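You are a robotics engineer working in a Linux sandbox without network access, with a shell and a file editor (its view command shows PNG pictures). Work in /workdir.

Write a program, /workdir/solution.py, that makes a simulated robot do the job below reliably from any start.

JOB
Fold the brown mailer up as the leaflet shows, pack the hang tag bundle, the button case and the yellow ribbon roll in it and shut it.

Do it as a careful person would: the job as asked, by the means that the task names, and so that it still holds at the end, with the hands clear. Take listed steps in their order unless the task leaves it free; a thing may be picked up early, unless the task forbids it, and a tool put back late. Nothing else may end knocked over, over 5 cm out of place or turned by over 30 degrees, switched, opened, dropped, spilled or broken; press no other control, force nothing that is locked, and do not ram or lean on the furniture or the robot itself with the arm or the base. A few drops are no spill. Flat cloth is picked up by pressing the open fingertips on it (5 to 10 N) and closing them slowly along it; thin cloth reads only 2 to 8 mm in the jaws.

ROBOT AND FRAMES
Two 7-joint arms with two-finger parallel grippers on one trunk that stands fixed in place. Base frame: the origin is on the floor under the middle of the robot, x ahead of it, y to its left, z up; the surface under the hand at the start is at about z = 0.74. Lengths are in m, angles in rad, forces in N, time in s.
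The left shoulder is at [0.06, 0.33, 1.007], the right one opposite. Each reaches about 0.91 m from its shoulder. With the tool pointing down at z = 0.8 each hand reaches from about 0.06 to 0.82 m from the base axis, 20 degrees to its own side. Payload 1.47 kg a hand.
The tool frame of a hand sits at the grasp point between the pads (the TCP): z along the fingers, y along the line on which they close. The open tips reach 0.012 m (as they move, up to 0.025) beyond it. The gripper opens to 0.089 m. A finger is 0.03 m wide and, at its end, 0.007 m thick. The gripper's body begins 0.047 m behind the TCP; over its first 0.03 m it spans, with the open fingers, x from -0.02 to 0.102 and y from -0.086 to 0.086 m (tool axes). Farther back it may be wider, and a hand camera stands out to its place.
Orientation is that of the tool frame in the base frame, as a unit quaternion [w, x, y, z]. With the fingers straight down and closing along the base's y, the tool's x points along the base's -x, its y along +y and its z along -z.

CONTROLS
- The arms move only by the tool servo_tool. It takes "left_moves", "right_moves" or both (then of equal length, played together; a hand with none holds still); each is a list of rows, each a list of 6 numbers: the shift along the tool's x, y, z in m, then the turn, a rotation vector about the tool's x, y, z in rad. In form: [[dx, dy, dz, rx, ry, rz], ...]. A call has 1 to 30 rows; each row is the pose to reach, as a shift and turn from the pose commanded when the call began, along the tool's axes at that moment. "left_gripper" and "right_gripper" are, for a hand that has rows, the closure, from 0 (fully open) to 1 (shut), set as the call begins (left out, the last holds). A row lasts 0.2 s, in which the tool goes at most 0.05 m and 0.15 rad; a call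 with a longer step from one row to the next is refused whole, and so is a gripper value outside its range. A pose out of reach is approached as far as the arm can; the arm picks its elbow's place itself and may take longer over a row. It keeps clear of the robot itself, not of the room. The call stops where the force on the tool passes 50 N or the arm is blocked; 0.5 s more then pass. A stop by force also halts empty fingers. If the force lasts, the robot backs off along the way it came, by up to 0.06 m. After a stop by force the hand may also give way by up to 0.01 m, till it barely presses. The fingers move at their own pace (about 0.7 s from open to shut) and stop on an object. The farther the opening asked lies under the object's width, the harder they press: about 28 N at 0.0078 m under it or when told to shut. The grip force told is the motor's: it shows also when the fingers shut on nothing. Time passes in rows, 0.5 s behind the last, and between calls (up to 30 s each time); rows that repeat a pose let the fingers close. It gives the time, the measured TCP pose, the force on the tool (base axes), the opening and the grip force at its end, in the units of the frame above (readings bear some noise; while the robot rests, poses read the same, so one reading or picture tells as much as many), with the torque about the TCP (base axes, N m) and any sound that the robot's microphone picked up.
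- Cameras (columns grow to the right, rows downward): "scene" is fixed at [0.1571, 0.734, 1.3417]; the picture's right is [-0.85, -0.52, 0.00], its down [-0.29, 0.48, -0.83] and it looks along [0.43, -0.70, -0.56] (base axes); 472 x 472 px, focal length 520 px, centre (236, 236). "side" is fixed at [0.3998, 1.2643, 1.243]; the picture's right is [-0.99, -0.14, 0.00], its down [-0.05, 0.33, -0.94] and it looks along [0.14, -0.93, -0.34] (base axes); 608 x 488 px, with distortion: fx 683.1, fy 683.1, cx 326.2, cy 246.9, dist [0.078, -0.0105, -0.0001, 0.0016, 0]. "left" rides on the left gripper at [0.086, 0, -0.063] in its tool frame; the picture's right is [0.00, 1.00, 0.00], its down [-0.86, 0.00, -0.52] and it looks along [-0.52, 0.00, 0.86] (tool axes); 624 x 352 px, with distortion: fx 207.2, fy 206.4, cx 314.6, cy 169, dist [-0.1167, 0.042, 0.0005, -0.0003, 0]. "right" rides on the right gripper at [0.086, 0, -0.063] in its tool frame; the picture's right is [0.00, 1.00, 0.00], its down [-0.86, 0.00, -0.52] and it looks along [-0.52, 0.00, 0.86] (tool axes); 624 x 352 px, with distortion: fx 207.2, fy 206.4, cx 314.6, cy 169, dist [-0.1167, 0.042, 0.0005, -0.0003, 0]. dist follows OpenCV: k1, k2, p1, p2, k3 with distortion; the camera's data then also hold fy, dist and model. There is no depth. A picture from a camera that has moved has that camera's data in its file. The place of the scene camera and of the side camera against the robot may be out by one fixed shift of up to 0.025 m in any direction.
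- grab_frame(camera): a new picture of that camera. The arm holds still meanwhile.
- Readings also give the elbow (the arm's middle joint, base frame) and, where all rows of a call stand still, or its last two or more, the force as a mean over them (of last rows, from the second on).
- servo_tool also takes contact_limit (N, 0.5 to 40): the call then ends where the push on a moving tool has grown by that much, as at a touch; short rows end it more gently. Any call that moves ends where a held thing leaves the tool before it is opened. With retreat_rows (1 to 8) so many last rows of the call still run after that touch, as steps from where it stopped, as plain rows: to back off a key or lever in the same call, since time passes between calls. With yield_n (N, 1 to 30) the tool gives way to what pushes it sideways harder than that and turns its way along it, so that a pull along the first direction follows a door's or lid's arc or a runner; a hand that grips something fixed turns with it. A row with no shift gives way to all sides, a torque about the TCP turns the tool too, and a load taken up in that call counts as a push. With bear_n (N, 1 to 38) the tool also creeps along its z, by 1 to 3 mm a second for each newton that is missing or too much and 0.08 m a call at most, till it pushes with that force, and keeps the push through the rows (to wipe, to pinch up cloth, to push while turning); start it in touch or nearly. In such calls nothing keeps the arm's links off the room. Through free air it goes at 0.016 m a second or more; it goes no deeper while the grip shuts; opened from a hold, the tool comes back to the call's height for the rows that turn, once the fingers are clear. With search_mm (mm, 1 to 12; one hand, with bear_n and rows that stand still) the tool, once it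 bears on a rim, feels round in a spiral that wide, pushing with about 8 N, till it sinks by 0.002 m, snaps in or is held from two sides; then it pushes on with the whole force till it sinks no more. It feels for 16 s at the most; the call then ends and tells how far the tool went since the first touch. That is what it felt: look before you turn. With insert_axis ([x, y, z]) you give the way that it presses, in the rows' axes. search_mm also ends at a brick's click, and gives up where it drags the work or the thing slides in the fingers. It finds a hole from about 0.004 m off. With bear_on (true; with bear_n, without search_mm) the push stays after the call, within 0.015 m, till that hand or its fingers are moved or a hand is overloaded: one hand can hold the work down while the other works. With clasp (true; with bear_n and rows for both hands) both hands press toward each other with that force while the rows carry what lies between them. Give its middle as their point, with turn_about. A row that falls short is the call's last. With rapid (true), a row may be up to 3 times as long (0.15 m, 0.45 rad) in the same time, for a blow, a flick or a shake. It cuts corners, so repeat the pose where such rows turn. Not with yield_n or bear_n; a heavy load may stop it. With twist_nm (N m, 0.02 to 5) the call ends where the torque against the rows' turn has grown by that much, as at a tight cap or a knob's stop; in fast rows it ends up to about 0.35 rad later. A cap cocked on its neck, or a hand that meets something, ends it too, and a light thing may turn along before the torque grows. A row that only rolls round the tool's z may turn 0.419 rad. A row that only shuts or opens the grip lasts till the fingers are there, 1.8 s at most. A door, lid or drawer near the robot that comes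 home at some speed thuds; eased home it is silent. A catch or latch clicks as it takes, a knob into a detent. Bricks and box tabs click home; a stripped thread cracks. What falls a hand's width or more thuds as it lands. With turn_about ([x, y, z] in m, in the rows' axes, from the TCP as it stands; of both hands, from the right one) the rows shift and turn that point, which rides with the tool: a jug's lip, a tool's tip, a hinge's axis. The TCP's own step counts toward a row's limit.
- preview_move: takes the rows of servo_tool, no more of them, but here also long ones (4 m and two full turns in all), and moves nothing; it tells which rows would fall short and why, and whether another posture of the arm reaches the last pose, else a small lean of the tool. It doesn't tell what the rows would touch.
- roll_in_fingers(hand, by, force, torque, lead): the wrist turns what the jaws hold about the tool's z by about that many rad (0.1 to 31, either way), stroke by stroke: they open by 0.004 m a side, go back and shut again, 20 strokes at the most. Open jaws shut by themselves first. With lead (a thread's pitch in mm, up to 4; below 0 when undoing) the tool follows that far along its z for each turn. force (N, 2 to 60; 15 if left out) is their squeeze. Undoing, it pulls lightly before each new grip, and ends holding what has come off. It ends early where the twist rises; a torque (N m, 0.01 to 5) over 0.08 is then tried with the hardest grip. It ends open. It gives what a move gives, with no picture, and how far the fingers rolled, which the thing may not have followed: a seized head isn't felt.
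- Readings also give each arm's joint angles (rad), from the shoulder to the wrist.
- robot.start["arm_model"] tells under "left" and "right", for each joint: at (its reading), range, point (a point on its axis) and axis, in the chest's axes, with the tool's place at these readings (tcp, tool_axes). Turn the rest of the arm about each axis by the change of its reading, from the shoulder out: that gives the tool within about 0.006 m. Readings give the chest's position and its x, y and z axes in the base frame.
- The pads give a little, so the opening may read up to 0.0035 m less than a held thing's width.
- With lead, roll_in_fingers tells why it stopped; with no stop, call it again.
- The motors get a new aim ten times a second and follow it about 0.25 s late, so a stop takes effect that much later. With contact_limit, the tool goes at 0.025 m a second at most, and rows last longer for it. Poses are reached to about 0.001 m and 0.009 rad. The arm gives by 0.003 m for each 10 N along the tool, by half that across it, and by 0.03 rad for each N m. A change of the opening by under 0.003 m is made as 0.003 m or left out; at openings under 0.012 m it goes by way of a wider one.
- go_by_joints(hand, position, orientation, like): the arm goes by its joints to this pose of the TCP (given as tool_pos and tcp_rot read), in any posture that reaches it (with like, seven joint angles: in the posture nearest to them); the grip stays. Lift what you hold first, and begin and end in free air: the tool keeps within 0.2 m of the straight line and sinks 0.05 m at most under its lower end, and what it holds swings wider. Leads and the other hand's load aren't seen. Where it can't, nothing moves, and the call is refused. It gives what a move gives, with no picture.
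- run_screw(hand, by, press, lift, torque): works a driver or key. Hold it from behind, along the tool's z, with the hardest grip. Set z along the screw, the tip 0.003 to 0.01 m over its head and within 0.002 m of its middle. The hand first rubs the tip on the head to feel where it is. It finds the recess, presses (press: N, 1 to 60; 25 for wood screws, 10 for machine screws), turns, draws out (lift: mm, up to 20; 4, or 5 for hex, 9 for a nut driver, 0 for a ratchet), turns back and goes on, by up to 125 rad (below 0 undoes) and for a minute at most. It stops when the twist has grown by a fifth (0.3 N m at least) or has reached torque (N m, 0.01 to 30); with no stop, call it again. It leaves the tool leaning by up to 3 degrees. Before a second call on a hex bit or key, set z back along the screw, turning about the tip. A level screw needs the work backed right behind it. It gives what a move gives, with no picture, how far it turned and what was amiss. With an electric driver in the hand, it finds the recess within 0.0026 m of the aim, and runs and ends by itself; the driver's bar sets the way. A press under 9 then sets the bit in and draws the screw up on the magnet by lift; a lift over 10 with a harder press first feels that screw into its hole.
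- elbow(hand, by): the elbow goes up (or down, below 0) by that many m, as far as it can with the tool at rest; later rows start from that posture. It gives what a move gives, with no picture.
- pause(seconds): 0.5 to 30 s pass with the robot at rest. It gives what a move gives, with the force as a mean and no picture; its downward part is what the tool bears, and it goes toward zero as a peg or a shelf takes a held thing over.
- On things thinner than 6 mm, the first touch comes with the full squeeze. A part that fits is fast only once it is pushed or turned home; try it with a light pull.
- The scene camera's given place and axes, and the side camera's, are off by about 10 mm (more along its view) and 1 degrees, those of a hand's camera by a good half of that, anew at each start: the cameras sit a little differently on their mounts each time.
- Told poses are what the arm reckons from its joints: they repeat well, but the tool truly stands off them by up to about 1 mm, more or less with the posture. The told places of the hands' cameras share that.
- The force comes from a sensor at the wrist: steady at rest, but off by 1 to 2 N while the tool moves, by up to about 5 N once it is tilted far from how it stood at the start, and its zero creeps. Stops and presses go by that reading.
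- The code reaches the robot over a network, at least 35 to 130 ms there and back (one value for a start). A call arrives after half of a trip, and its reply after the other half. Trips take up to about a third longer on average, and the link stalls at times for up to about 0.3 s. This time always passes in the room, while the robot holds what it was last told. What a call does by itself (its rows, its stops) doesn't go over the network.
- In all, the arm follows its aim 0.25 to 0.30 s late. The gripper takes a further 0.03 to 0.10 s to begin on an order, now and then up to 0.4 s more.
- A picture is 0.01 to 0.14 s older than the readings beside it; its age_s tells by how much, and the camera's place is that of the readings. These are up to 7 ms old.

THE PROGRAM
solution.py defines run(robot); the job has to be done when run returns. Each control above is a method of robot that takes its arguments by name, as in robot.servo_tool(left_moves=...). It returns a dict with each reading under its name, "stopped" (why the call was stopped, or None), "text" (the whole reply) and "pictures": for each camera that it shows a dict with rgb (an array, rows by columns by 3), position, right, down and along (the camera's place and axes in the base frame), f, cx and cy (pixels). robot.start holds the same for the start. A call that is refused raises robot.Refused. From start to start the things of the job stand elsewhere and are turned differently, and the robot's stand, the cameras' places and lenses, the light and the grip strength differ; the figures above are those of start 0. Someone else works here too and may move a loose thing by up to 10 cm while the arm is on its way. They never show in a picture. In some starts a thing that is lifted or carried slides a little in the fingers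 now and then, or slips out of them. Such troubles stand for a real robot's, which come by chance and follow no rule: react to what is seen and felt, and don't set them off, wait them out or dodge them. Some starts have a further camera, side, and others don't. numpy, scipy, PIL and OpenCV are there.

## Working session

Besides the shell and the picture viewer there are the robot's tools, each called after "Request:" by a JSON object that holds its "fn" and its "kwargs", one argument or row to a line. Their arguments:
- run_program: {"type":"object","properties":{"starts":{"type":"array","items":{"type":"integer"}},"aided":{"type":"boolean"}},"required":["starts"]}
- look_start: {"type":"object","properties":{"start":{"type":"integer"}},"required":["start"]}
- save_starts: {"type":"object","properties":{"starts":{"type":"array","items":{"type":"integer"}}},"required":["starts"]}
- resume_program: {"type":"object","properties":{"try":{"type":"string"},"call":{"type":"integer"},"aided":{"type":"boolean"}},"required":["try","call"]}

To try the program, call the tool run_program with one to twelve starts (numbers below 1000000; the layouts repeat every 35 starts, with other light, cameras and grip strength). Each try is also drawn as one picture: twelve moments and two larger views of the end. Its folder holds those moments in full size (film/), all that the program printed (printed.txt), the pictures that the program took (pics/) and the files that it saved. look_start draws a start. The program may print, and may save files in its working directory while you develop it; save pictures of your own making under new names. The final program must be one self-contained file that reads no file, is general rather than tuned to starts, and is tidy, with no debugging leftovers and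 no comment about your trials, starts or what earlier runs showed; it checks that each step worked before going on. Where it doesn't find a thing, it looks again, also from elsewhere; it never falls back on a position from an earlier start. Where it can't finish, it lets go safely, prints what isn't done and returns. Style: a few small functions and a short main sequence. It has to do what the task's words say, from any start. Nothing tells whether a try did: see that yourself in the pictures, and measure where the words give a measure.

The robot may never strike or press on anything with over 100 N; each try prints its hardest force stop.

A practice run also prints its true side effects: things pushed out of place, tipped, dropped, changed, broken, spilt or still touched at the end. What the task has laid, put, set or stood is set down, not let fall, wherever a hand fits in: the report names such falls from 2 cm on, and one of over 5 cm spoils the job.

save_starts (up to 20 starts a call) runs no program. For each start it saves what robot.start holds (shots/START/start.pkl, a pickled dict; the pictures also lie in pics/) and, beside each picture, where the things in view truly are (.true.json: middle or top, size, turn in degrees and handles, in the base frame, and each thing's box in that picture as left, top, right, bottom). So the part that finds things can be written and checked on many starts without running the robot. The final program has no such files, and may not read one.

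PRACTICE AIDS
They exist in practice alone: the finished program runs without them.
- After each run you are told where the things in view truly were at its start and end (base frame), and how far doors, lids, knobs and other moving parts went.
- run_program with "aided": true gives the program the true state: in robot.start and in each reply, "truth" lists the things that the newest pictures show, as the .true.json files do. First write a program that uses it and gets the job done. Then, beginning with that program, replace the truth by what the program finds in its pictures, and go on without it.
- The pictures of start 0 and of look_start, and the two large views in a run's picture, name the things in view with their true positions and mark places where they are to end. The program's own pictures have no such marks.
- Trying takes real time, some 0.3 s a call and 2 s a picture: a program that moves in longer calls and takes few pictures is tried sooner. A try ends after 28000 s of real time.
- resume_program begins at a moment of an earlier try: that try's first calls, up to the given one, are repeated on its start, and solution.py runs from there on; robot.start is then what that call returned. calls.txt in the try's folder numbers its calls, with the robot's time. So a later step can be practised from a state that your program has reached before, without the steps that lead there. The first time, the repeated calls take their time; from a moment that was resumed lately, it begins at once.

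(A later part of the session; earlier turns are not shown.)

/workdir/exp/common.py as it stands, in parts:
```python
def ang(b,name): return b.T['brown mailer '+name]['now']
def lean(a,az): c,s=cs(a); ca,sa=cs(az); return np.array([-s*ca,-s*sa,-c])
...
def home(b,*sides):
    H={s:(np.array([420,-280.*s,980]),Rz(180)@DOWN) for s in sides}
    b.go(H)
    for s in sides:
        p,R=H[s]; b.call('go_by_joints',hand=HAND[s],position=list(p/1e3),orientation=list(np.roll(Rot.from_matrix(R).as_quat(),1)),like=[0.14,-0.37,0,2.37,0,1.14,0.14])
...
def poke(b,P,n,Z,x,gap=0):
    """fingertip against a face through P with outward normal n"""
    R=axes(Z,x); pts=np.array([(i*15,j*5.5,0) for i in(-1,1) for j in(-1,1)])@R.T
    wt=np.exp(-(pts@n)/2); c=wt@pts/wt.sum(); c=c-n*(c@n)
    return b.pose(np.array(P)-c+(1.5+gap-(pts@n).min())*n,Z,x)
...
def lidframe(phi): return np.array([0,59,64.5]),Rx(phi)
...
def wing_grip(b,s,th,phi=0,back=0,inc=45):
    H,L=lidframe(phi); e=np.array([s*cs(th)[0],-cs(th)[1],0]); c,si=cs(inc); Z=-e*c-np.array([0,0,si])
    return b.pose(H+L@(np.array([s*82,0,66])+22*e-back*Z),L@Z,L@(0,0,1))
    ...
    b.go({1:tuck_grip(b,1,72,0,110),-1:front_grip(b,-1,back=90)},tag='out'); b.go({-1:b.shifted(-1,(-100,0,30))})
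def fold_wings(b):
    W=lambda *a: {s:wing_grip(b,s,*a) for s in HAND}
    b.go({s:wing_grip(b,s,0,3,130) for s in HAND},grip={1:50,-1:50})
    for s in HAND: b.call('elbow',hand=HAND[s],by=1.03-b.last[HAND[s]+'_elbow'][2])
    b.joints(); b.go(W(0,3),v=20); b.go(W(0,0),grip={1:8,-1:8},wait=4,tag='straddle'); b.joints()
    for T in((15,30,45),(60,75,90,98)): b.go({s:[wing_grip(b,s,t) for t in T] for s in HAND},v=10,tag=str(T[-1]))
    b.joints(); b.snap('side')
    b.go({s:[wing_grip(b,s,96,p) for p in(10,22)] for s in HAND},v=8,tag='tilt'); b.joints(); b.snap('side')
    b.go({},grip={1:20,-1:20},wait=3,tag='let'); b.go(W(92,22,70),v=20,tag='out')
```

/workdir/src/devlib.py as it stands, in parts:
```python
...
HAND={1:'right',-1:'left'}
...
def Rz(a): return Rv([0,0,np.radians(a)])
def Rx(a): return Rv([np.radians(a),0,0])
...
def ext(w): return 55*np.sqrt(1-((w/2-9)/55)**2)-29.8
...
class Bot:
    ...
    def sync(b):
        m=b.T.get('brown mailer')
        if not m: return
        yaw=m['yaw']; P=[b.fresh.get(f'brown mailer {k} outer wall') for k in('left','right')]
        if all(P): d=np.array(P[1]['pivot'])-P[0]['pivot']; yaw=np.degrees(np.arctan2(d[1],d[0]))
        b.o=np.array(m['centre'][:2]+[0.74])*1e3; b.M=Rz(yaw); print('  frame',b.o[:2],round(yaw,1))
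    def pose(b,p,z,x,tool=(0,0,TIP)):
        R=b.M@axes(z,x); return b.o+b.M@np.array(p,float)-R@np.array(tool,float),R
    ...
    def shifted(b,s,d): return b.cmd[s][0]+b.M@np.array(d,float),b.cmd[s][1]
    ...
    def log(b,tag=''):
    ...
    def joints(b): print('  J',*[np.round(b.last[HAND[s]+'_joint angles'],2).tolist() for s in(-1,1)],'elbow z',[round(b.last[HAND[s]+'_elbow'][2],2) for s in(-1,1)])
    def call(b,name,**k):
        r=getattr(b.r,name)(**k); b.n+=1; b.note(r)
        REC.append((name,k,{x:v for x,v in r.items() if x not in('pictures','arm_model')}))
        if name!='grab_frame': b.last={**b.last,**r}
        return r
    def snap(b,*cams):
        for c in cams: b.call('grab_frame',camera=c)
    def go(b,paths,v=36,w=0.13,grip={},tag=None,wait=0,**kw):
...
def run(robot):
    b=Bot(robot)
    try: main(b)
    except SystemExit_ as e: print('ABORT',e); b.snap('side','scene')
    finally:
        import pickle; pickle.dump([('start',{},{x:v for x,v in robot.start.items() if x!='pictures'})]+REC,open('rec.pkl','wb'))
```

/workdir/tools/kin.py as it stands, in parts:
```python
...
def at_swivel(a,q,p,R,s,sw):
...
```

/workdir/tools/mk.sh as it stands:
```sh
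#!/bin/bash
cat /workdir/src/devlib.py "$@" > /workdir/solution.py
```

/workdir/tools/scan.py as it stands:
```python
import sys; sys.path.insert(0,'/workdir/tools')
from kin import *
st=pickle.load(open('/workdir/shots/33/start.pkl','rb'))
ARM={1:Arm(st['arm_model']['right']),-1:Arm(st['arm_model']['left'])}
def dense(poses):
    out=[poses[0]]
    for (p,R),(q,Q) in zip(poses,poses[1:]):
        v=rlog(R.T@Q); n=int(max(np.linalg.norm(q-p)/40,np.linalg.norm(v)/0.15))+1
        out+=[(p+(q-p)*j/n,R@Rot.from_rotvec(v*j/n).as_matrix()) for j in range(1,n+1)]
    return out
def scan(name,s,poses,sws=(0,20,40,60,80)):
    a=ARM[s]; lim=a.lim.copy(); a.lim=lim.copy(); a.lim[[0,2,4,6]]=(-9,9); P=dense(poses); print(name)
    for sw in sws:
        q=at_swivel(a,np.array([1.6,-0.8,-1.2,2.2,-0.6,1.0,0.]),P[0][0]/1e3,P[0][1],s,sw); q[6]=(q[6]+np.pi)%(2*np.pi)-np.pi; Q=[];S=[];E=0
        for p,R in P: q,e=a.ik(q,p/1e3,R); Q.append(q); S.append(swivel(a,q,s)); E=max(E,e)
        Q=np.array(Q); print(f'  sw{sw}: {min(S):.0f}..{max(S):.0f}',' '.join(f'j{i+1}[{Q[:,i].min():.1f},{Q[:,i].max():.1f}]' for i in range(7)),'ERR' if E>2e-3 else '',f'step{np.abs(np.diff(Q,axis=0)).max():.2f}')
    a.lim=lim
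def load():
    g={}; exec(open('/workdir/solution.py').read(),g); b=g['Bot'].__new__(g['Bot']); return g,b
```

Request:
{"fn": "resume_program", "kwargs": {
  "try": "042_start33",
  "call": 263,
  "aided": true
}}

```text
start 33: the program ran to its end; ended at 595 s after 23 calls; force stops 0; side effects: trims box flap is still touched; trims box right dust is still touched; trims box left dust is still touched; picture: runs/043_start33/film.png
truly, at the start (base frame, m): brown mailer middle [0.428, -0.004, 0.741], turned -92.0 degrees; hang tag bundle middle [0.49, -0.325, 0.748], turned -37.0 degrees; brown mailer inside top [0.432, -0.005, 0.743], turned -92.0 degrees; button case middle [0.498, 0.416, 0.748], turned 152.0 degrees; yellow ribbon roll middle [0.59, -0.217, 0.748], turned -40.0 degrees; brown mailer left wall top middle [0.434, 0.155, 0.741], turned to 0.0 degrees (shut 90.0, open 0.0); brown mailer left outer wall middle [0.433, 0.12, 0.741], turned to -0.0 degrees (shut 90.0, open 0.0); brown mailer left inner wall middle [0.435, 0.19, 0.741], turned to 0.0 degrees (shut 90.0, open 0.0); brown mailer left back ear middle [0.521, 0.108, 0.741], turned to 0.0 degrees (shut 90.0, open 0.0); brown mailer left front ear middle [0.343, 0.115, 0.741], turned to -0.0 degrees (shut 90.0, open 0.0); brown mailer right inner wall middle [0.42, -0.198, 0.741], turned to 0.0 degrees (shut 90.0, open 0.0); brown mailer right wall top middle [0.421, -0.164, 0.741], turned to 0.0 degrees (shut 90.0, open 0.0); brown mailer back wall middle [0.518, -0.008, 0.741], turned to -0.0 degrees (shut 90.0, open 0.0); brown mailer right outer wall middle [0.423, -0.129, 0.741], turned to -0.0 degrees (shut 90.0, open 0.0); brown mailer front wall middle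 [0.337, -0.001, 0.741], turned to 0.0 degrees (shut 90.0, open 0.0); brown mailer left lid wing middle [0.612, 0.094, 0.741], turned to 0.0 degrees (shut 90.0, open 0.0)
truly, at the end (base frame, m): brown mailer middle [0.508, 0.001, 0.742], turned -90.0 degrees; hang tag bundle middle [0.509, 0.002, 0.767], turned 0.0 degrees; brown mailer inside top [0.512, 0.001, 0.743], turned -90.0 degrees; button case middle [0.509, 0.001, 0.751], turned 0.0 degrees; yellow ribbon roll middle [0.51, 0.002, 0.784], turned -14.0 degrees; brown mailer right lid wing middle [0.54, -0.087, 0.861], turned to 76.0 degrees (shut 90.0, open 0.0); brown mailer left lid wing middle [0.541, 0.088, 0.861], turned to 76.5 degrees (shut 90.0, open 0.0); brown mailer left wall top middle [0.508, 0.091, 0.805], turned to 82.8 degrees (shut 90.0, open 0.0); brown mailer right wall top middle [0.507, -0.089, 0.805], turned to 84.8 degrees (shut 90.0, open 0.0); brown mailer tuck flap middle [0.532, 0.001, 0.928], turned to 66.8 degrees (shut 90.0, open 0.0); brown mailer lid middle [0.563, 0.0, 0.862], turned to 4.9 degrees (shut 90.0, open 0.0); brown mailer left inner wall middle [0.508, 0.087, 0.774], turned to 96.5 degrees (shut 90.0, open 0.0); brown mailer right inner wall middle [0.507, -0.086, 0.774], turned to 94.5 degrees (shut 90.0, open 0.0); brown mailer left outer wall middle [0.508, 0.094, 0.773], turned to 89.6 degrees (shut 90.0, open 0.0); brown mailer right outer wall middle [0.507, -0.093, 0.773], turned to 89.6 degrees (shut 90.0, open 0.0); brown mailer left front ear middle [0.475, 0.091, 0.772], turned to 89.5 degrees (shut 90.0, open 0.0)
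truly, parts that move: brown mailer left wall top turns from 90 (shut) to 0 (open) degrees: 0 at the start, 0 to 82.8 on the way, 82.8 at the end; brown mailer left outer wall turns from 90 (shut) to 0 (open) degrees: -0 at the start, -0 to 89.6 on the way, 89.6 at the end; brown mailer left inner wall turns from 90 (shut) to 0 (open) degrees: 0 at the start, 0 to 96.5 on the way, 96.5 at the end; brown mailer left back ear turns from 90 (shut) to 0 (open) degrees: 0 at the start, 0 to 89.5 on the way, 89.5 at the end; brown mailer left front ear turns from 90 (shut) to 0 (open) degrees: -0 at the start, -0 to 89.6 on the way, 89.5 at the end; brown mailer right inner wall turns from 90 (shut) to 0 (open) degrees: 0 at the start, 0 to 94.5 on the way, 94.5 at the end; brown mailer right wall top turns from 90 (shut) to 0 (open) degrees: 0 at the start, 0 to 84.8 on the way, 84.8 at the end; brown mailer back wall turns from 90 (shut) to 0 (open) degrees: -0 at the start, -0 to 89.5 on the way, 89 at the end
  frame [505.   2.] -89.7
  frame [505.   2.] -89.7
#4 grip| l[-53 -59  34]F[-0.3  0.2 -0.3]w3 r[ 52  42 210]F[-1.6  1.8  1.5]w3 m[0 1 1]y-90t0 lid8
#5 60| l[-52 -58  34]F[ 1.   2.  -0.1]w3 r[ 52  32 195]F[-1.7 -0.3  1.5]w3 m[0 1 2]y-90t0 B88 lid4 tuck57
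#6 100| l[-53 -58  34]F[ 0.4  1.9 -0.4]w3 r[ 52  28 174]F[-1.5  0.1  2. ]w3 m[0 1 2]y-90t0 B88 lid4 tuck98
#7 115| l[-52 -58  34]F[ 0.5  1.5 -0.4]w3 r[ 52  30 165]F[-2.4  0.4  2.1]w3 m[0 1 2]y-90t0 lid4 tuck113
#8 dwell| l[-53 -58  34]F[ 0.2  1.1 -0.3]w3 r[ 52  30 166]F[-1.6  0.2  1.6]w3 m[0 1 2]y-90t0 lid4 tuck113
#11 let| l[-53 -59  34]F[-0.4 -0.2 -0.5]w24 r[ 52  29 189]F[-0.4  1.9  1. ]w24 m[0 1 1]y-90t0 lid6 tuck66
#12 out| l[-91 -59 115]F[-0.4 -0.2 -0.5]w24 r[155  -7 200]F[-0.8  1.9  1.1]w24 m[0 1 1]y-90t0 lid6 tuck66
  frame [506.   2.] -90.0
  J [1.08, 1.18, -1.82, 1.95, 1.7, 2.2, -2.32] [1.07, 1.24, -1.84, 1.96, 1.76, 2.26, -2.29] elbow z [1.13, 1.12]
#19 straddle| l[-104   59  131]F[-0.1 -0.3 -0.4]w8 r[104  59 131]F[-0.7  1.6  0.5]w8 m[0 2 2]y-90t0 lid5 tuck66
  J [1.23, 1.28, -1.63, 1.99, 1.89, 2.02, -2.21] [1.23, 1.34, -1.66, 2.0, 1.95, 2.07, -2.18] elbow z [1.1, 1.08]
#20 45| l[-99  43 130]F[-2.6  0.3 -0.6]w8 r[ 98  44 131]F[ 2.7  0.1 -0.9]w8 m[0 2 2]y-90t0 wL37 lid6 wR37 tuck66
#21 98| l[-86  37 131]F[-3.5 -0.8  0.3]w8 r[ 86  38 131]F[ 2.8 -0.3  0.4]w8 m[1 1 2]y-90t0 wL76 lid5 wR76 tuck67 right hand out of reach, approached as far as the arm can: row 10 (row 10: the arm would meet the robot's body; short by 0.003 m and 0.07 rad)
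  J [1.66, 0.45, -1.02, 2.11, 2.6, -0.16, -1.95] [2.1, 1.6, -1.62, 2.42, 1.99, 0.97, -0.64] elbow z [1.26, 1.0]
ABORT 98
```

```bash
cd /workdir && sed -n '/^274 /,/^280 /p' runs/043_start33/calls.txt; python3 - <<'E'
s=open('exp/common.py').read()
i=s.index('def fold_wings')
s=s[:i]+'''def posture(b,s,pose,like):
    p,R=pose; b.call('go_by_joints',hand=HAND[s],position=list(p/1e3),orientation=list(np.roll(Rot.from_matrix(R).as_quat(),1)),like=like); b.cmd[s]=pose
def fold_wings(b):
    W=lambda *a: {s:wing_grip(b,s,*a) for s in HAND}
    b.go({s:b.shifted(s,(s*70,0,30)) for s in HAND},grip={1:50,-1:50})
    b.go(W(0,3,150))
    for s in HAND: posture(b,s,wing_grip(b,s,0,3,150),[1.9,-1.4,-1.7,2.0,-0.8,0.5,-0.9])
    b.joints(); b.go(W(0,3),v=20); b.go({},grip={1:0,-1:0},wait=4,tag='grip'); b.joints()
    for T in((15,30,45),(60,75,85,93)): b.go({s:[wing_grip(b,s,t,3) for t in T] for s in HAND},v=10,tag=str(T[-1]))
    b.joints(); b.snap('side')
    for T in((10,20),(30,)): b.go({s:[wing_grip(b,s,93,p) for p in T] for s in HAND},v=8,tag='tilt'); b.joints()
    b.snap('side'); b.go({},grip={1:20,-1:20},wait=3,tag='let'); b.go(W(90,30,70),v=20,tag='out')
'''
open('exp/common.py','w').write(s)
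E
cat > exp/s3.py <<'E'
def main(b):
    b.tabs=False; b.snap('right'); b.sync()
    fold_wings(b); b.go({},grip={1:20},wait=20,tag='wait'); b.snap('side')
E
tools/mk.sh exp/common.py exp/s3.py; python3 - <<'E'
import sys; sys.path.insert(0,'/workdir/tools')
from scan import *
g,b=load()
for x in(505,560):
    b.o=np.array([x,0,740.]); b.M=g['Rz'](-90)
    p,R=g['wing_grip'](b,1,0,3,150)
    for sw in(70,90,110): print(np.round(at_swivel(ARM[1],np.array([1.6,-0.8,-1.2,2.2,-0.6,1.0,0.]),p/1e3,R,1,sw),2).tolist())
    scan('wing',1,[g['wing_grip'](b,1,0,3,150)]+[g['wing_grip'](b,1,t,3) for t in range(0,100,10)]+[g['wing_grip'](b,1,93,p) for p in (10,20,30)]+[g['wing_grip'](b,1,90,30,70)],(70,80,90,100,110))
E
```

```text
274 569.4 s servo_tool
275 570.8 s servo_tool
276 572.0 s servo_tool
277 577.0 s servo_tool
278 579.1 s servo_tool
279 581.6 s elbow
280 584.1 s elbow
[1.76, -1.13, -1.44, 2.03, -0.44, 1.03, -1.16]
[1.83, -1.44, -1.32, 1.99, -0.76, 1.19, -0.94]
[1.93, -1.72, -1.16, 1.96, -1.02, 1.42, -0.79]
wing
  sw70: 8..70 j1[1.8,3.7] j2[-1.1,-0.2] j3[-2.7,-1.4] j4[2.0,2.6] j5[-0.6,1.4] j6[-1.6,1.0] j7[-1.2,-0.1]  step0.26
  sw80: 5..80 j1[1.8,3.9] j2[-1.3,-0.2] j3[-2.9,-1.4] j4[2.0,2.6] j5[-1.0,1.4] j6[-1.5,1.1] j7[-1.0,0.1]  step0.30
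  sw90: 42..90 j1[1.8,2.6] j2[-1.5,-0.7] j3[-1.8,-1.3] j4[2.0,2.8] j5[-2.4,-0.8] j6[0.3,1.7] j7[-0.9,2.5]  step0.27
  sw100: 64..100 j1[1.9,2.5] j2[-1.6,-1.1] j3[-1.8,-1.2] j4[2.0,2.8] j5[-2.7,-0.9] j6[0.7,2.0] j7[-0.9,2.2]  step0.18
  sw110: 80..110 j1[1.9,2.5] j2[-1.8,-1.4] j3[-1.8,-1.2] j4[2.0,2.9] j5[-2.9,-1.0] j6[0.9,2.1] j7[-0.8,2.0]  step0.15
[1.95, -1.13, -1.54, 1.8, -0.44, 1.08, -1.2]
[1.99, -1.41, -1.37, 1.76, -0.76, 1.23, -1.01]
[2.08, -1.68, -1.16, 1.73, -1.04, 1.45, -0.86]
wing
  sw70: -0..70 j1[1.9,4.1] j2[-1.2,-0.3] j3[-3.1,-1.5] j4[1.8,2.5] j5[-0.6,1.5] j6[-1.3,1.1] j7[-1.2,-0.0]  step0.35
  sw80: -19..80 j1[2.0,4.5] j2[-1.3,-0.3] j3[-3.7,-1.5] j4[1.8,2.5] j5[-1.1,1.6] j6[-1.1,1.1] j7[-1.1,0.2]  step0.51
  sw90: 39..89 j1[2.0,2.7] j2[-1.5,-0.7] j3[-1.9,-1.4] j4[1.8,2.7] j5[-2.5,-0.8] j6[0.3,1.6] j7[-1.0,2.4]  step0.27
  sw100: 64..100 j1[2.0,2.5] j2[-1.6,-1.1] j3[-1.8,-1.3] j4[1.7,2.7] j5[-2.7,-0.9] j6[0.7,1.8] j7[-0.9,2.1]  step0.19
  sw110: 81..110 j1[2.0,2.4] j2[-1.8,-1.4] j3[-1.8,-1.2] j4[1.7,2.7] j5[-2.9,-1.0] j6[0.9,1.9] j7[-0.9,1.9]  step0.15
```

```bash
cd /workdir && sed -i 's/\[1.9,-1.4,-1.7,2.0,-0.8,0.5,-0.9\]/[1.88,-1.6,-1.24,1.97,-0.9,1.3,-0.86]/' exp/common.py && tools/mk.sh exp/common.py exp/s3.py
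```

```text
(no output)
```

Request:
{"fn": "resume_program", "kwargs": {
  "try": "043_start33",
  "call": 276,
  "aided": true
}}

```text
start 33: the program ran to its end; ended at 610 s after 18 calls; force stops 0; side effects: trims box right dust is still touched; trims box left dust is still touched; picture: runs/044_start33/film.png
truly, at the start (base frame, m): brown mailer middle [0.428, -0.004, 0.741], turned -92.0 degrees; hang tag bundle middle [0.49, -0.325, 0.748], turned -37.0 degrees; brown mailer inside top [0.432, -0.005, 0.743], turned -92.0 degrees; button case middle [0.498, 0.416, 0.748], turned 152.0 degrees; yellow ribbon roll middle [0.59, -0.217, 0.748], turned -40.0 degrees; brown mailer left wall top middle [0.434, 0.155, 0.741], turned to 0.0 degrees (shut 90.0, open 0.0); brown mailer left outer wall middle [0.433, 0.12, 0.741], turned to -0.0 degrees (shut 90.0, open 0.0); brown mailer left inner wall middle [0.435, 0.19, 0.741], turned to 0.0 degrees (shut 90.0, open 0.0); brown mailer left back ear middle [0.521, 0.108, 0.741], turned to 0.0 degrees (shut 90.0, open 0.0); brown mailer left front ear middle [0.343, 0.115, 0.741], turned to -0.0 degrees (shut 90.0, open 0.0); brown mailer right inner wall middle [0.42, -0.198, 0.741], turned to 0.0 degrees (shut 90.0, open 0.0); brown mailer right wall top middle [0.421, -0.164, 0.741], turned to 0.0 degrees (shut 90.0, open 0.0); brown mailer back wall middle [0.518, -0.008, 0.741], turned to -0.0 degrees (shut 90.0, open 0.0); brown mailer right outer wall middle [0.423, -0.129, 0.741], turned to -0.0 degrees (shut 90.0, open 0.0); brown mailer front wall middle [0.337, -0.001, 0.741], turned to 0.0 degrees (shut 90.0, open 0.0); brown mailer left lid wing middle [0.612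, 0.094, 0.741], turned to 0.0 degrees (shut 90.0, open 0.0)
truly, at the end (base frame, m): brown mailer middle [0.443, 0.002, 0.741], turned -90.0 degrees; hang tag bundle middle [0.445, 0.002, 0.767], turned 0.0 degrees; brown mailer inside top [0.447, 0.002, 0.743], turned -90.0 degrees; button case middle [0.445, 0.002, 0.751], turned 0.0 degrees; yellow ribbon roll middle [0.446, 0.002, 0.784], turned -14.0 degrees; brown mailer right lid wing middle [0.47, -0.084, 0.859], turned to 81.1 degrees (shut 90.0, open 0.0); brown mailer left lid wing middle [0.47, 0.088, 0.859], turned to 79.7 degrees (shut 90.0, open 0.0); brown mailer left wall top middle [0.443, 0.092, 0.805], turned to 82.7 degrees (shut 90.0, open 0.0); brown mailer right wall top middle [0.443, -0.088, 0.805], turned to 84.8 degrees (shut 90.0, open 0.0); brown mailer left inner wall middle [0.443, 0.088, 0.774], turned to 96.6 degrees (shut 90.0, open 0.0); brown mailer right inner wall middle [0.443, -0.084, 0.774], turned to 94.5 degrees (shut 90.0, open 0.0); brown mailer tuck flap middle [0.458, 0.002, 0.927], turned to 63.9 degrees (shut 90.0, open 0.0); brown mailer left front ear middle [0.41, 0.092, 0.772], turned to 89.5 degrees (shut 90.0, open 0.0); brown mailer right front ear middle [0.41, -0.088, 0.772], turned to 89.5 degrees (shut 90.0, open 0.0); brown mailer left outer wall middle [0.443, 0.095, 0.773], turned to 89.6 degrees (shut 90.0, open 0.0); brown mailer right outer wall middle [0.443, -0.092, 0.773], turned to 89.6 degrees (shut 90.0, open 0.0)
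truly, parts that move: brown mailer left wall top turns from 90 (shut) to 0 (open) degrees: 0 at the start, 0 to 82.8 on the way, 82.7 at the end; brown mailer left outer wall turns from 90 (shut) to 0 (open) degrees: -0 at the start, -0 to 89.6 on the way, 89.6 at the end; brown mailer left inner wall turns from 90 (shut) to 0 (open) degrees: 0 at the start, 0 to 96.6 on the way, 96.6 at the end; brown mailer left back ear turns from 90 (shut) to 0 (open) degrees: 0 at the start, 0 to 89.5 on the way, 89.5 at the end; brown mailer left front ear turns from 90 (shut) to 0 (open) degrees: -0 at the start, -0 to 89.6 on the way, 89.5 at the end; brown mailer right inner wall turns from 90 (shut) to 0 (open) degrees: 0 at the start, 0 to 94.5 on the way, 94.5 at the end; brown mailer right wall top turns from 90 (shut) to 0 (open) degrees: 0 at the start, 0 to 84.8 on the way, 84.8 at the end; brown mailer back wall turns from 90 (shut) to 0 (open) degrees: -0 at the start, -0 to 89.5 on the way, 89 at the end
  frame [506.   2.] -90.0
  frame [506.   2.] -90.0
  J [1.86, -1.54, -1.27, 1.98, -0.87, 1.27, -0.88] [1.86, -1.54, -1.27, 1.98, -0.87, 1.27, -0.88] elbow z [1.03, 1.03]
#8 grip| l[-103   56  130]F[ 0.6 -0.3 -0.4]w3 r[104  56 131]F[-0.9  1.9  0.8]w3 m[ 0 -1  1]y-90t0 lid4 tuck66
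  J [2.03, -1.6, -1.52, 2.06, -1.09, 0.98, -0.78] [2.04, -1.59, -1.52, 2.06, -1.1, 0.97, -0.77] elbow z [1.0, 1.0]
#9 45| l[-97  40 129]F[ 1.5 -0.  -0.3]w3 r[ 98  40 130]F[-0.9  0.4 -0.4]w3 m[ 0 -2  2]y-90t0 wL44 lid4 wR45 tuck66
#10 93| l[-81  34 129]F[ 1.3 -0.  -0.6]w3 r[ 82  33 130]F[-0.3 -1.2 -1.1]w3 m[ 0 -1  2]y-90t0 wL93 lid4 wR93 tuck64
  J [2.34, -1.21, -1.48, 2.44, -2.11, 1.49, 1.8] [2.35, -1.2, -1.48, 2.43, -2.1, 1.49, 1.8] elbow z [1.11, 1.12]
#12 tilt| l[-81  16 119]F[-2.1  1.3  0.7]w3 r[ 81  16 120]F[ 2.2 -1.7  1.5]w3 m[0 1 1]y-90t0 wL92 lid19 wR93 tuck64
  J [2.41, -1.11, -1.64, 2.6, -2.44, 1.63, 2.09] [2.42, -1.1, -1.64, 2.59, -2.43, 1.63, 2.1] elbow z [1.13, 1.14]
#13 tilt| l[-81   7 111]F[-1.9  1.2  0.7]w3 r[ 81   7 111]F[ 1.8 -1.4  1.9]w3 m[0 2 1]y-90t0 wL93 lid29 wR93 tuck64
  J [2.55, -1.06, -1.8, 2.65, -2.61, 1.79, 2.26] [2.56, -1.04, -1.8, 2.64, -2.6, 1.78, 2.27] elbow z [1.14, 1.14]
#15 let| l[-81   7 111]F[-1.2  0.1 -0.1]w20 r[ 81   7 110]F[ 2.3 -1.4 -0.5]w20 m[0 1 1]y-90t0 wL83 lid18 wR83
#16 out| l[-83 -61 128]F[-1.2  0.4 -0.9]w20 r[ 82 -61 128]F[ 2.4 -1.8 -0.8]w20 m[  0 -63   1]y-90t0 wL80 lid7 wR81 tuck64
#17 wait| l[-83 -61 129]F[-1.4  0.3 -0.9]w20 r[ 82 -61 128]F[ 2.2 -1.4 -0.5]w20 m[  0 -63   1]y-90t0 wL80 lid8 wR81 tuck64
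```

```bash
cd /workdir && sed -n '/^287 /,/^292 /p' runs/044_start33/calls.txt; python3 - <<'E'
s=open('exp/common.py').read()
s=s.replace("""    b.snap('side'); b.go({},grip={1:20,-1:20},wait=3,tag='let'); b.go(W(90,30,70),v=20,tag='out')
""","""    lower_lid(b)
""")
s+='''def lid_press(b,phi,gap=0,u=95):
    H,L=lidframe(phi)
    return poke(b,H+L@(25,0,u),L@(0,1,0),lean(15,0),(0,1,0),gap)
def let_wing(b,s):
    b.go({},grip={s:16},wait=3,tag='let'); b.go({s:wing_grip(b,s,90,30,60)},v=15,tag='out')
    b.go({s:b.shifted(s,(s*120,0,70))}); home(b,s)
def lower_lid(b):
    let_wing(b,1)
    b.go({1:[b.pose((150,60,240),lean(15,0),(0,1,0)),lid_press(b,30,30)]},grip={1:0}); b.go({1:lid_press(b,30)},v=8,tag='on')
    let_wing(b,-1)
    b.go({1:[lid_press(b,p) for p in range(35,76,10)]},v=8,wait=25,tag='75')
    b.go({1:[lid_press(b,p) for p in range(65,34,-10)]+[lid_press(b,35,30)]},v=10,tag='up')
def backstop(b,gap,up=0): return b.pose((0,60.5+gap,25+up),Rx(-8)@lean(15,180),(0,1,0),(-15,0,ext(70)))
def tuck_push(b,phi,t,gap=0,r=33):
    H,L=lidframe(phi); T=L@Rx(t)
    return poke(b,H+L@(10,0,114.4)+T@(0,0,r),T@(0,1,0),lean(50,-80),(-1,0,0),gap)
def shut(b):
    b.go({1:b.shifted(1,(100,-100,30))})
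    b.go({-1:backstop(b,15,130),1:tuck_push(b,44,64,50)},grip={-1:70}); b.joints()
    b.go({-1:backstop(b,15),1:tuck_push(b,44,64,15)},v=20); b.go({-1:backstop(b,0.5),1:tuck_push(b,44,64)},v=5,tag='at')
    for p,t in((46,80),(49,95),(54,110),(59,112),(64,111),(68,108)): b.go({1:tuck_push(b,p,t)},v=5,tag=f'{p} {t}')
    b.snap('side')
    b.go({1:tuck_push(b,68,108,25)},v=6,tag='off')
    b.go({1:b.shifted(1,(0,0,70))}); b.go({1:lid_press(b,65,30,100)}); b.log()
    for p in(70,80,86,90,92): b.go({1:lid_press(b,p,0,100)},v=6,tag=str(p))
    b.go({1:lid_press(b,90,40,100),-1:backstop(b,15,60)},v=15,wait=15,tag='done'); b.snap('side')
'''
open('exp/common.py','w').write(s)
E
cat > exp/s3.py <<'E'
def main(b):
    b.tabs=False; b.o=np.array([506,2,740.]); b.M=Rz(-90)
    lower_lid(b); shut(b)
E
tools/mk.sh exp/common.py exp/s3.py
```

```text
287 597.8 s grab_frame
288 600.2 s servo_tool
289 601.4 s servo_tool
290 601.5 s grab_frame
291 603.1 s servo_tool
292 604.7 s servo_tool
```

Request:
{"fn": "resume_program", "kwargs": {
  "try": "044_start33",
  "call": 289,
  "aided": true
}}

```text
start 33: the program ran to its end; ended at 676 s after 36 calls; force stops 0; side effects: trims box flap is still touched; picture: runs/045_start33/film.png
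truly, at the start (base frame, m): brown mailer middle [0.428, -0.004, 0.741], turned -92.0 degrees; hang tag bundle middle [0.49, -0.325, 0.748], turned -37.0 degrees; brown mailer inside top [0.432, -0.005, 0.743], turned -92.0 degrees; button case middle [0.498, 0.416, 0.748], turned 152.0 degrees; yellow ribbon roll middle [0.59, -0.217, 0.748], turned -40.0 degrees; brown mailer left wall top middle [0.434, 0.155, 0.741], turned to 0.0 degrees (shut 90.0, open 0.0); brown mailer left outer wall middle [0.433, 0.12, 0.741], turned to -0.0 degrees (shut 90.0, open 0.0); brown mailer left inner wall middle [0.435, 0.19, 0.741], turned to 0.0 degrees (shut 90.0, open 0.0); brown mailer left back ear middle [0.521, 0.108, 0.741], turned to 0.0 degrees (shut 90.0, open 0.0); brown mailer left front ear middle [0.343, 0.115, 0.741], turned to -0.0 degrees (shut 90.0, open 0.0); brown mailer right inner wall middle [0.42, -0.198, 0.741], turned to 0.0 degrees (shut 90.0, open 0.0); brown mailer right wall top middle [0.421, -0.164, 0.741], turned to 0.0 degrees (shut 90.0, open 0.0); brown mailer back wall middle [0.518, -0.008, 0.741], turned to -0.0 degrees (shut 90.0, open 0.0); brown mailer right outer wall middle [0.423, -0.129, 0.741], turned to -0.0 degrees (shut 90.0, open 0.0); brown mailer front wall middle [0.337, -0.001, 0.741], turned to 0.0 degrees (shut 90.0, open 0.0); brown mailer left lid wing middle [0.612, 0.094, 0.741], turned to 0.0 degrees (shut 90.0, open 0.0)
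truly, at the end (base frame, m): brown mailer middle [0.423, -0.049, 0.773], turned -66.0 degrees; hang tag bundle middle [0.447, -0.036, 0.785], turned 24.0 degrees; brown mailer inside top [0.427, -0.048, 0.772], turned -66.0 degrees; yellow ribbon roll middle [0.467, -0.027, 0.792], turned 12.0 degrees; brown mailer tuck flap middle [0.509, -0.011, 0.908], turned to 97.5 degrees (shut 90.0, open 0.0); brown mailer lid middle [0.517, -0.007, 0.848], turned to 13.7 degrees (shut 90.0, open 0.0); brown mailer front wall middle [0.392, -0.063, 0.831], turned to 89.7 degrees (shut 90.0, open 0.0); brown mailer left wall top middle [0.416, 0.047, 0.826], turned to 83.7 degrees (shut 90.0, open 0.0); brown mailer left lid wing middle [0.462, 0.074, 0.855], turned to 52.0 degrees (shut 90.0, open 0.0); brown mailer back wall middle [0.484, -0.022, 0.768], turned to 89.2 degrees (shut 90.0, open 0.0); brown mailer right wall top middle [0.49, -0.118, 0.826], turned to 84.7 degrees (shut 90.0, open 0.0); brown mailer right lid wing middle [0.542, -0.103, 0.855], turned to 49.8 degrees (shut 90.0, open 0.0); brown mailer left outer wall middle [0.4, 0.043, 0.799], turned to 89.6 degrees (shut 90.0, open 0.0); brown mailer right inner wall middle [0.474, -0.121, 0.8], turned to 94.6 degrees (shut 90.0, open 0.0); brown mailer right outer wall middle [0.476, -0.128, 0.799], turned to 89.6 degrees (shut 90.0, open 0.0); mailer leaflet middle [0.924, -0.096, 0.873], turned -95.0 degrees
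truly, parts that move: brown mailer left wall top turns from 90 (shut) to 0 (open) degrees: 0 at the start, 0 to 83.8 on the way, 83.7 at the end; brown mailer left outer wall turns from 90 (shut) to 0 (open) degrees: -0 at the start, -0 to 89.6 on the way, 89.6 at the end; brown mailer left inner wall turns from 90 (shut) to 0 (open) degrees: 0 at the start, 0 to 96.6 on the way, 95.6 at the end; brown mailer left back ear turns from 90 (shut) to 0 (open) degrees: 0 at the start, 0 to 89.5 on the way, 89.5 at the end; brown mailer left front ear turns from 90 (shut) to 0 (open) degrees: -0 at the start, -0 to -0 on the way, -0 at the end; brown mailer right inner wall turns from 90 (shut) to 0 (open) degrees: 0 at the start, 0 to 94.6 on the way, 94.6 at the end; brown mailer right wall top turns from 90 (shut) to 0 (open) degrees: 0 at the start, 0 to 84.8 on the way, 84.7 at the end; brown mailer back wall turns from 90 (shut) to 0 (open) degrees: -0 at the start, -0 to 91.2 on the way, 89.2 at the end
on| l[-82   7 111]F[-0.6  0.6  0. ]w3 r[ 24  29 149]F[0.  1.4 1.1]w0 m[-1  2  2]y-90t0 wL93 lid28 wR84 tuck64
#8 let| l[-81   7 110]F[-1.2  0.3 -0.2]w16 r[ 24  28 149]F[-0.3  1.1  0.2]w0 m[  7 -12   2]y-94t0 wL79 lid20 wR78 tuck64
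#9 out| l[-82 -52 126]F[-1.1  0.1 -0.4]w16 r[ 24  28 148]F[-0.4  0.3 -0.1]w0 m[ 16 -31   1]y-86t0 wL64 lid13 wR50 tuck64
#14 75| l[-278  -86  216]F[-0.9 -0.1 -0.5]w16 r[ 23 -18  93]F[-0.2  0.5  0.1]w0 m[ 16 -85   1]y-93t0 wL52 lid14 wR50 tuck64
#15 up| l[-278  -86  216]F[-0.8 -0.2 -0.4]w16 r[ 22  46 161]F[-0.2  0.4  0. ]w0 m[ 16 -85   1]y-93t0 wL52 lid14 wR50 tuck64
  J [0.32, 0.6, 0.17, 1.4, 0.22, 1.16, 0.35] [-0.28, -0.36, 1.04, 2.52, -1.18, 0.21, 0.32] elbow z [1.22, 1.29]
#19 at| l[ 2 75 18]F[-0.4 -0.2 -0.5]w69 r[  0 -51 144]F[ 2.2 -2.   1. ]w0 m[ 16 -83  14]y-93t13 wL52 lid15 wR50 tuck135
#20 46 80| l[ 2 75 18]F[-0.5 -0.2 -0.6]w69 r[ -1 -51 131]F[ 1.3 -1.6  0.6]w0 m[ 16 -82  16]y-93t14 wL52 lid12 wR50 tuck130
#21 49 95| l[ 2 75 18]F[-0.4 -0.1 -0.6]w69 r[ -2 -51 114]F[ 2.  -1.6 -0.1]w0 m[ 16 -84   9]y-93t7 wL52 lid9 wR50 tuck98
#22 54 110| l[ 2 75 18]F[-0.5 -0.1 -0.6]w69 r[ -1 -49  98]F[ 1.6 -1.7 -0.2]w0 m[ 16 -83  10]y-93t8 wL52 lid10 wR50 tuck111
#23 59 112| l[ 2 75 18]F[-0.5 -0.2 -0.6]w69 r[ -1 -51  89]F[ 1.5 -1.8 -0.1]w0 m[ 16 -84   8]y-93t7 wL52 lid10 wR50 tuck118
#24 64 111| l[ 2 75 18]F[-0.5 -0.2 -0.5]w69 r[  0 -54  80]F[ 1.5 -1.9  0.4]w0 m[ 16 -82   6]y-93t4 wL52 lid10 wR50 tuck125
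#25 68 108| l[ 2 75 18]F[-0.5 -0.2 -0.5]w69 r[  0 -56  72]F[ 0.9 -2.   0.1]w0 m[ 17 -62   1]y-93t0 wL52 lid14 tuck116
#27 off| l[ 2 75 18]F[-0.5 -0.2 -0.6]w69 r[  0 -81  73]F[ 1.5 -0.8 -1. ]w0 m[ 17 -61   1]y-93t0 wL52 lid13 tuck76
#29 | l[ 3 75 18]F[-0.6  0.1 -0.3]w69 r[ 22  -4 137]F[-0.6  0.2  0.2]w0 m[ 57 -70  31]y-68t31 wL52 lid9 wR50 tuck67
#30 70| l[ 2 75 18]F[-1.8  0.6 -0.6]w69 r[ 22 -20 102]F[ 1.2 -0.1  0.7]w0 m[ 54 -69  34]y-66t33 wL52 lid12 wR50 tuck105
#31 80| l[ 2 75 18]F[-0.5 -0.3 -0.7]w69 r[ 22 -26  86]F[-0.2  0.6  1.5]w0 m[ 53 -70  33]y-66t32 wL52 lid13 wR50 tuck121
#32 86| l[ 2 75 18]F[-0.5 -0.2 -0.7]w69 r[ 22 -32  77]F[0.6 2.1 3.8]w0 m[ 52 -72  32]y-66t31 wL52 lid16 wR50 tuck129
#33 90| l[ 2 75 18]F[-0.5 -0.3 -0.6]w69 r[ 21 -36  74]F[ 0.4  4.5 10. ]w0 m[ 51 -76  33]y-66t33 wL52 lid18 tuck130
#34 92| l[ 2 75 18]F[-0.5 -0.2 -0.6]w69 r[ 20 -40  72]F[-0.5  4.  12.5]w0 m[ 51 -82  34]y-66t34 wL52 lid18 tuck131
#35 done| l[ 2 90 77]F[-0.4  0.  -0.4]w69 r[ 21 -41 108]F[-0.4  0.4  1. ]w0 m[ 51 -83  33]y-66t32 wL52 lid14 wR50 tuck98
```

```bash
cd /workdir && python3 - <<'E'
s=open('exp/common.py').read()
i=s.index('def lid_press'); j=s.index('def let_wing')
s=s[:i]+'''def lid_press(b,phi,gap=0,u=114.4,x=15):
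    H,L=lidframe(phi)
    return b.pose(H+L@(x,0,u)+(0,0,3+gap),lean(12,0),(0,1,0))
'''+s[j:]
s=s.replace("b.go({1:lid_press(b,30)},v=8,tag='on')","b.go({1:lid_press(b,30,-1)},v=8,tag='on')")
s=s.replace("""    b.go({1:[lid_press(b,p) for p in range(35,76,10)]},v=8,wait=25,tag='75')""","""    assert ang(b,'lid')>22
    b.go({1:[lid_press(b,p) for p in range(35,76,10)]},v=8,wait=25,tag='75')""")
open('exp/common.py','w').write(s)
s=open('src/devlib.py').read()
s=s.replace("except SystemExit_ as e:","except (SystemExit_,AssertionError) as e:")
open('src/devlib.py','w').write(s)
E
tools/mk.sh exp/common.py exp/s3.py
```

```text
(no output)
```

Request:
{"fn": "resume_program", "kwargs": {
  "try": "044_start33",
  "call": 289,
  "aided": true
}}

```text
start 33: the program ran to its end; ended at 677 s after 36 calls; force stops 0; side effects: none; picture: runs/046_start33/film.png
truly, at the start (base frame, m): brown mailer middle [0.428, -0.004, 0.741], turned -92.0 degrees; hang tag bundle middle [0.49, -0.325, 0.748], turned -37.0 degrees; brown mailer inside top [0.432, -0.005, 0.743], turned -92.0 degrees; button case middle [0.498, 0.416, 0.748], turned 152.0 degrees; yellow ribbon roll middle [0.59, -0.217, 0.748], turned -40.0 degrees; brown mailer left wall top middle [0.434, 0.155, 0.741], turned to 0.0 degrees (shut 90.0, open 0.0); brown mailer left outer wall middle [0.433, 0.12, 0.741], turned to -0.0 degrees (shut 90.0, open 0.0); brown mailer left inner wall middle [0.435, 0.19, 0.741], turned to 0.0 degrees (shut 90.0, open 0.0); brown mailer left back ear middle [0.521, 0.108, 0.741], turned to 0.0 degrees (shut 90.0, open 0.0); brown mailer left front ear middle [0.343, 0.115, 0.741], turned to -0.0 degrees (shut 90.0, open 0.0); brown mailer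 right inner wall middle [0.42, -0.198, 0.741], turned to 0.0 degrees (shut 90.0, open 0.0); brown mailer right wall top middle [0.421, -0.164, 0.741], turned to 0.0 degrees (shut 90.0, open 0.0); brown mailer back wall middle [0.518, -0.008, 0.741], turned to -0.0 degrees (shut 90.0, open 0.0); brown mailer right outer wall middle [0.423, -0.129, 0.741], turned to -0.0 degrees (shut 90.0, open 0.0); brown mailer front wall middle [0.337, -0.001, 0.741], turned to 0.0 degrees (shut 90.0, open 0.0); brown mailer left lid wing middle [0.612, 0.094, 0.741], turned to 0.0 degrees (shut 90.0, open 0.0)
truly, at the end (base frame, m): brown mailer middle [0.506, 0.002, 0.741], turned -90.0 degrees; hang tag bundle middle [0.507, 0.003, 0.767], turned 0.0 degrees; yellow ribbon roll middle [0.508, 0.004, 0.784], turned -13.0 degrees; brown mailer tuck flap middle [0.431, 0.002, 0.82], turned to 52.9 degrees (shut 90.0, open 0.0); brown mailer lid middle [0.509, 0.002, 0.821], turned to 72.6 degrees (shut 90.0, open 0.0); brown mailer back wall middle [0.565, 0.003, 0.773], turned to 91.2 degrees (shut 90.0, open 0.0); brown mailer front wall middle [0.448, 0.002, 0.773], turned to 91.0 degrees (shut 90.0, open 0.0); brown mailer right lid wing middle [0.502, -0.08, 0.798], turned to 88.6 degrees (shut 90.0, open 0.0); brown mailer right wall top middle [0.507, -0.088, 0.805], turned to 84.8 degrees (shut 90.0, open 0.0); brown mailer right front ear middle [0.475, -0.088, 0.771], turned to 89.5 degrees (shut 90.0, open 0.0); brown mailer right inner wall middle [0.507, -0.084, 0.774], turned to 94.6 degrees (shut 90.0, open 0.0); brown mailer right outer wall middle [0.507, -0.091, 0.773], turned to 89.6 degrees (shut 90.0, open 0.0); brown mailer left lid wing middle [0.501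, 0.085, 0.798], turned to 88.6 degrees (shut 90.0, open 0.0); brown mailer left wall top middle [0.506, 0.093, 0.805], turned to 82.7 degrees (shut 90.0, open 0.0); brown mailer left inner wall middle [0.506, 0.089, 0.774], turned to 96.6 degrees (shut 90.0, open 0.0); brown mailer left outer wall middle [0.506, 0.096, 0.773], turned to 89.6 degrees (shut 90.0, open 0.0)
truly, parts that move: brown mailer left wall top turns from 90 (shut) to 0 (open) degrees: 0 at the start, 0 to 82.7 on the way, 82.7 at the end; brown mailer left outer wall turns from 90 (shut) to 0 (open) degrees: -0 at the start, -0 to 89.6 on the way, 89.6 at the end; brown mailer left inner wall turns from 90 (shut) to 0 (open) degrees: 0 at the start, 0 to 96.6 on the way, 96.6 at the end; brown mailer left back ear turns from 90 (shut) to 0 (open) degrees: 0 at the start, 0 to 0 on the way, 0 at the end; brown mailer left front ear turns from 90 (shut) to 0 (open) degrees: -0 at the start, -0 to 89.5 on the way, 89.5 at the end; brown mailer right inner wall turns from 90 (shut) to 0 (open) degrees: 0 at the start, 0 to 94.6 on the way, 94.6 at the end; brown mailer right wall top turns from 90 (shut) to 0 (open) degrees: 0 at the start, 0 to 84.8 on the way, 84.8 at the end; brown mailer back wall turns from 90 (shut) to 0 (open) degrees: -0 at the start, -0 to 91.2 on the way, 91.2 at the end
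3 r[ 82 -50 125]F[ 1.7 -1.6 -1. ]w16 m[-1  2  2]y-90t0 wL93 lid28 wR84 tuck64
#7 on| l[-82   7 111]F[-0.9  0.7  0. ]w3 r[ 15   2 166]F[0.3 0.1 0.9]w0 m[-1  3  1]y-89t0 wL92 lid28 wR84 tuck64
#8 let| l[-81   7 110]F[-1.9  0.1  0.1]w16 r[ 15   2 166]F[-0.4  1.   1.4]w0 m[-1  3  1]y-89t0 wL86 lid28 wR84 tuck64
#9 out| l[-82 -51 126]F[-0.8  0.3 -0.4]w16 r[ 14   2 167]F[-0.6  0.7  2.7]w0 m[0 2 1]y-89t0 wL84 lid27 wR84 tuck64
#14 75| l[-278  -86  215]F[-0.7 -0.2 -0.5]w16 r[ 15 -52  98]F[-0.5  0.3  1.1]w0 m[-1  4  1]y-89t0 wL89 lid73 wR89 tuck64
#15 up| l[-278  -86  215]F[-0.8 -0.4 -0.4]w16 r[ 15  -6 191]F[-0.3  0.5 -0.3]w0 m[-1  4  1]y-89t0 wL88 lid56 wR88 tuck64
  J [0.32, 0.6, 0.16, 1.4, 0.22, 1.16, 0.35] [-0.2, -0.31, 0.97, 2.51, -1.26, 0.26, 0.37] elbow z [1.22, 1.3]
#19 at| l[ 2 75 17]F[-0.3  0.  -0.3]w69 r[ -1 -50 144]F[ 1.5 -1.1 -1. ]w0 m[-1  1  1]y-89t0 wL88 lid56 wR88 tuck64
#20 46 80| l[ 2 75 17]F[-0.4 -0.1 -0.5]w69 r[ -2 -51 130]F[ 1.5 -1.1 -0.8]w0 m[-1  1  1]y-89t0 wL88 lid56 wR88 tuck64
#21 49 95| l[ 2 76 17]F[-0.6  0.5 -0.3]w69 r[ -2 -52 114]F[ 0.9 -2.7  0.4]w0 m[-2  1  1]y-89t0 wL88 lid60 wR88 tuck74
#22 54 110| l[ 1 78 18]F[-0.2  4.3 -0.7]w69 r[ -3 -51  99]F[ 0.7 -7.3  2.7]w0 m[-2  3  2]y-90t0 wL88 lid68 wR88 tuck85
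#23 59 112| l[ 1 78 18]F[ 0.2  5.1 -1.2]w69 r[ -2 -54  90]F[-0.  -7.3  2.4]w0 m[-2  4  1]y-89t0 wL89 lid72 wR89 tuck86
#24 64 111| l[ 1 78 18]F[ 0.   4.9 -1.1]w69 r[ -2 -56  81]F[-0.4 -6.6  2.6]w0 m[-2  4  1]y-89t0 wL89 lid77 wR89 tuck82
#25 68 108| l[ 1 78 18]F[-0.1  4.5 -0.8]w69 r[ -2 -58  72]F[ 0.8 -6.5  3.3]w0 m[-1  4  1]y-89t0 wL89 lid81 wR89 tuck78
#27 off| l[ 2 75 17]F[-0.6 -0.1 -0.7]w69 r[  0 -81  73]F[ 1.4 -0.8 -1.1]w0 m[0 0 1]y-90t0 wL89 lid71 wR89 tuck66
#29 | l[ 2 75 17]F[-0.6 -0.2 -0.6]w69 r[ 15 -32 139]F[-0.3  0.2 -0.4]w0 m[0 0 1]y-90t0 wL89 lid71 wR89 tuck66
#30 70| l[ 2 75 17]F[-0.6 -0.2 -0.7]w69 r[ 15 -35 102]F[-0.6  0.5  0.8]w0 m[0 0 1]y-90t0 wL89 lid71 wR89 tuck66
#31 80| l[ 2 75 17]F[-0.6 -0.2 -0.7]w69 r[ 15 -39  85]F[-0.2  0.2  1.8]w0 m[0 0 1]y-90t0 wL89 lid79 wR89 tuck66
#32 86| l[ 2 75 17]F[-0.6 -0.2 -0.7]w69 r[ 15 -40  75]F[-1.1  1.   1.4]w0 m[0 0 1]y-90t0 wL89 lid84 wR89 tuck65
#33 90| l[ 2 75 17]F[-0.6 -0.2 -0.6]w69 r[ 15 -40  70]F[ 1.2 -2.1  7.8]w0 m[0 0 1]y-90t0 wL89 lid86 wR89 tuck52
#34 92| l[ 2 75 17]F[-0.7 -0.2 -0.6]w69 r[ 15 -41  69]F[ 2.8 -3.8 12.4]w0 m[0 0 1]y-90t0 wL89 lid87 wR89 tuck47
#35 done| l[ 2 90 77]F[-0.6  0.  -0.5]w69 r[ 14 -41 107]F[-0.2  0.3 -0.6]w0 m[0 0 1]y-90t0 wL89 lid73 wR89 tuck53
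```

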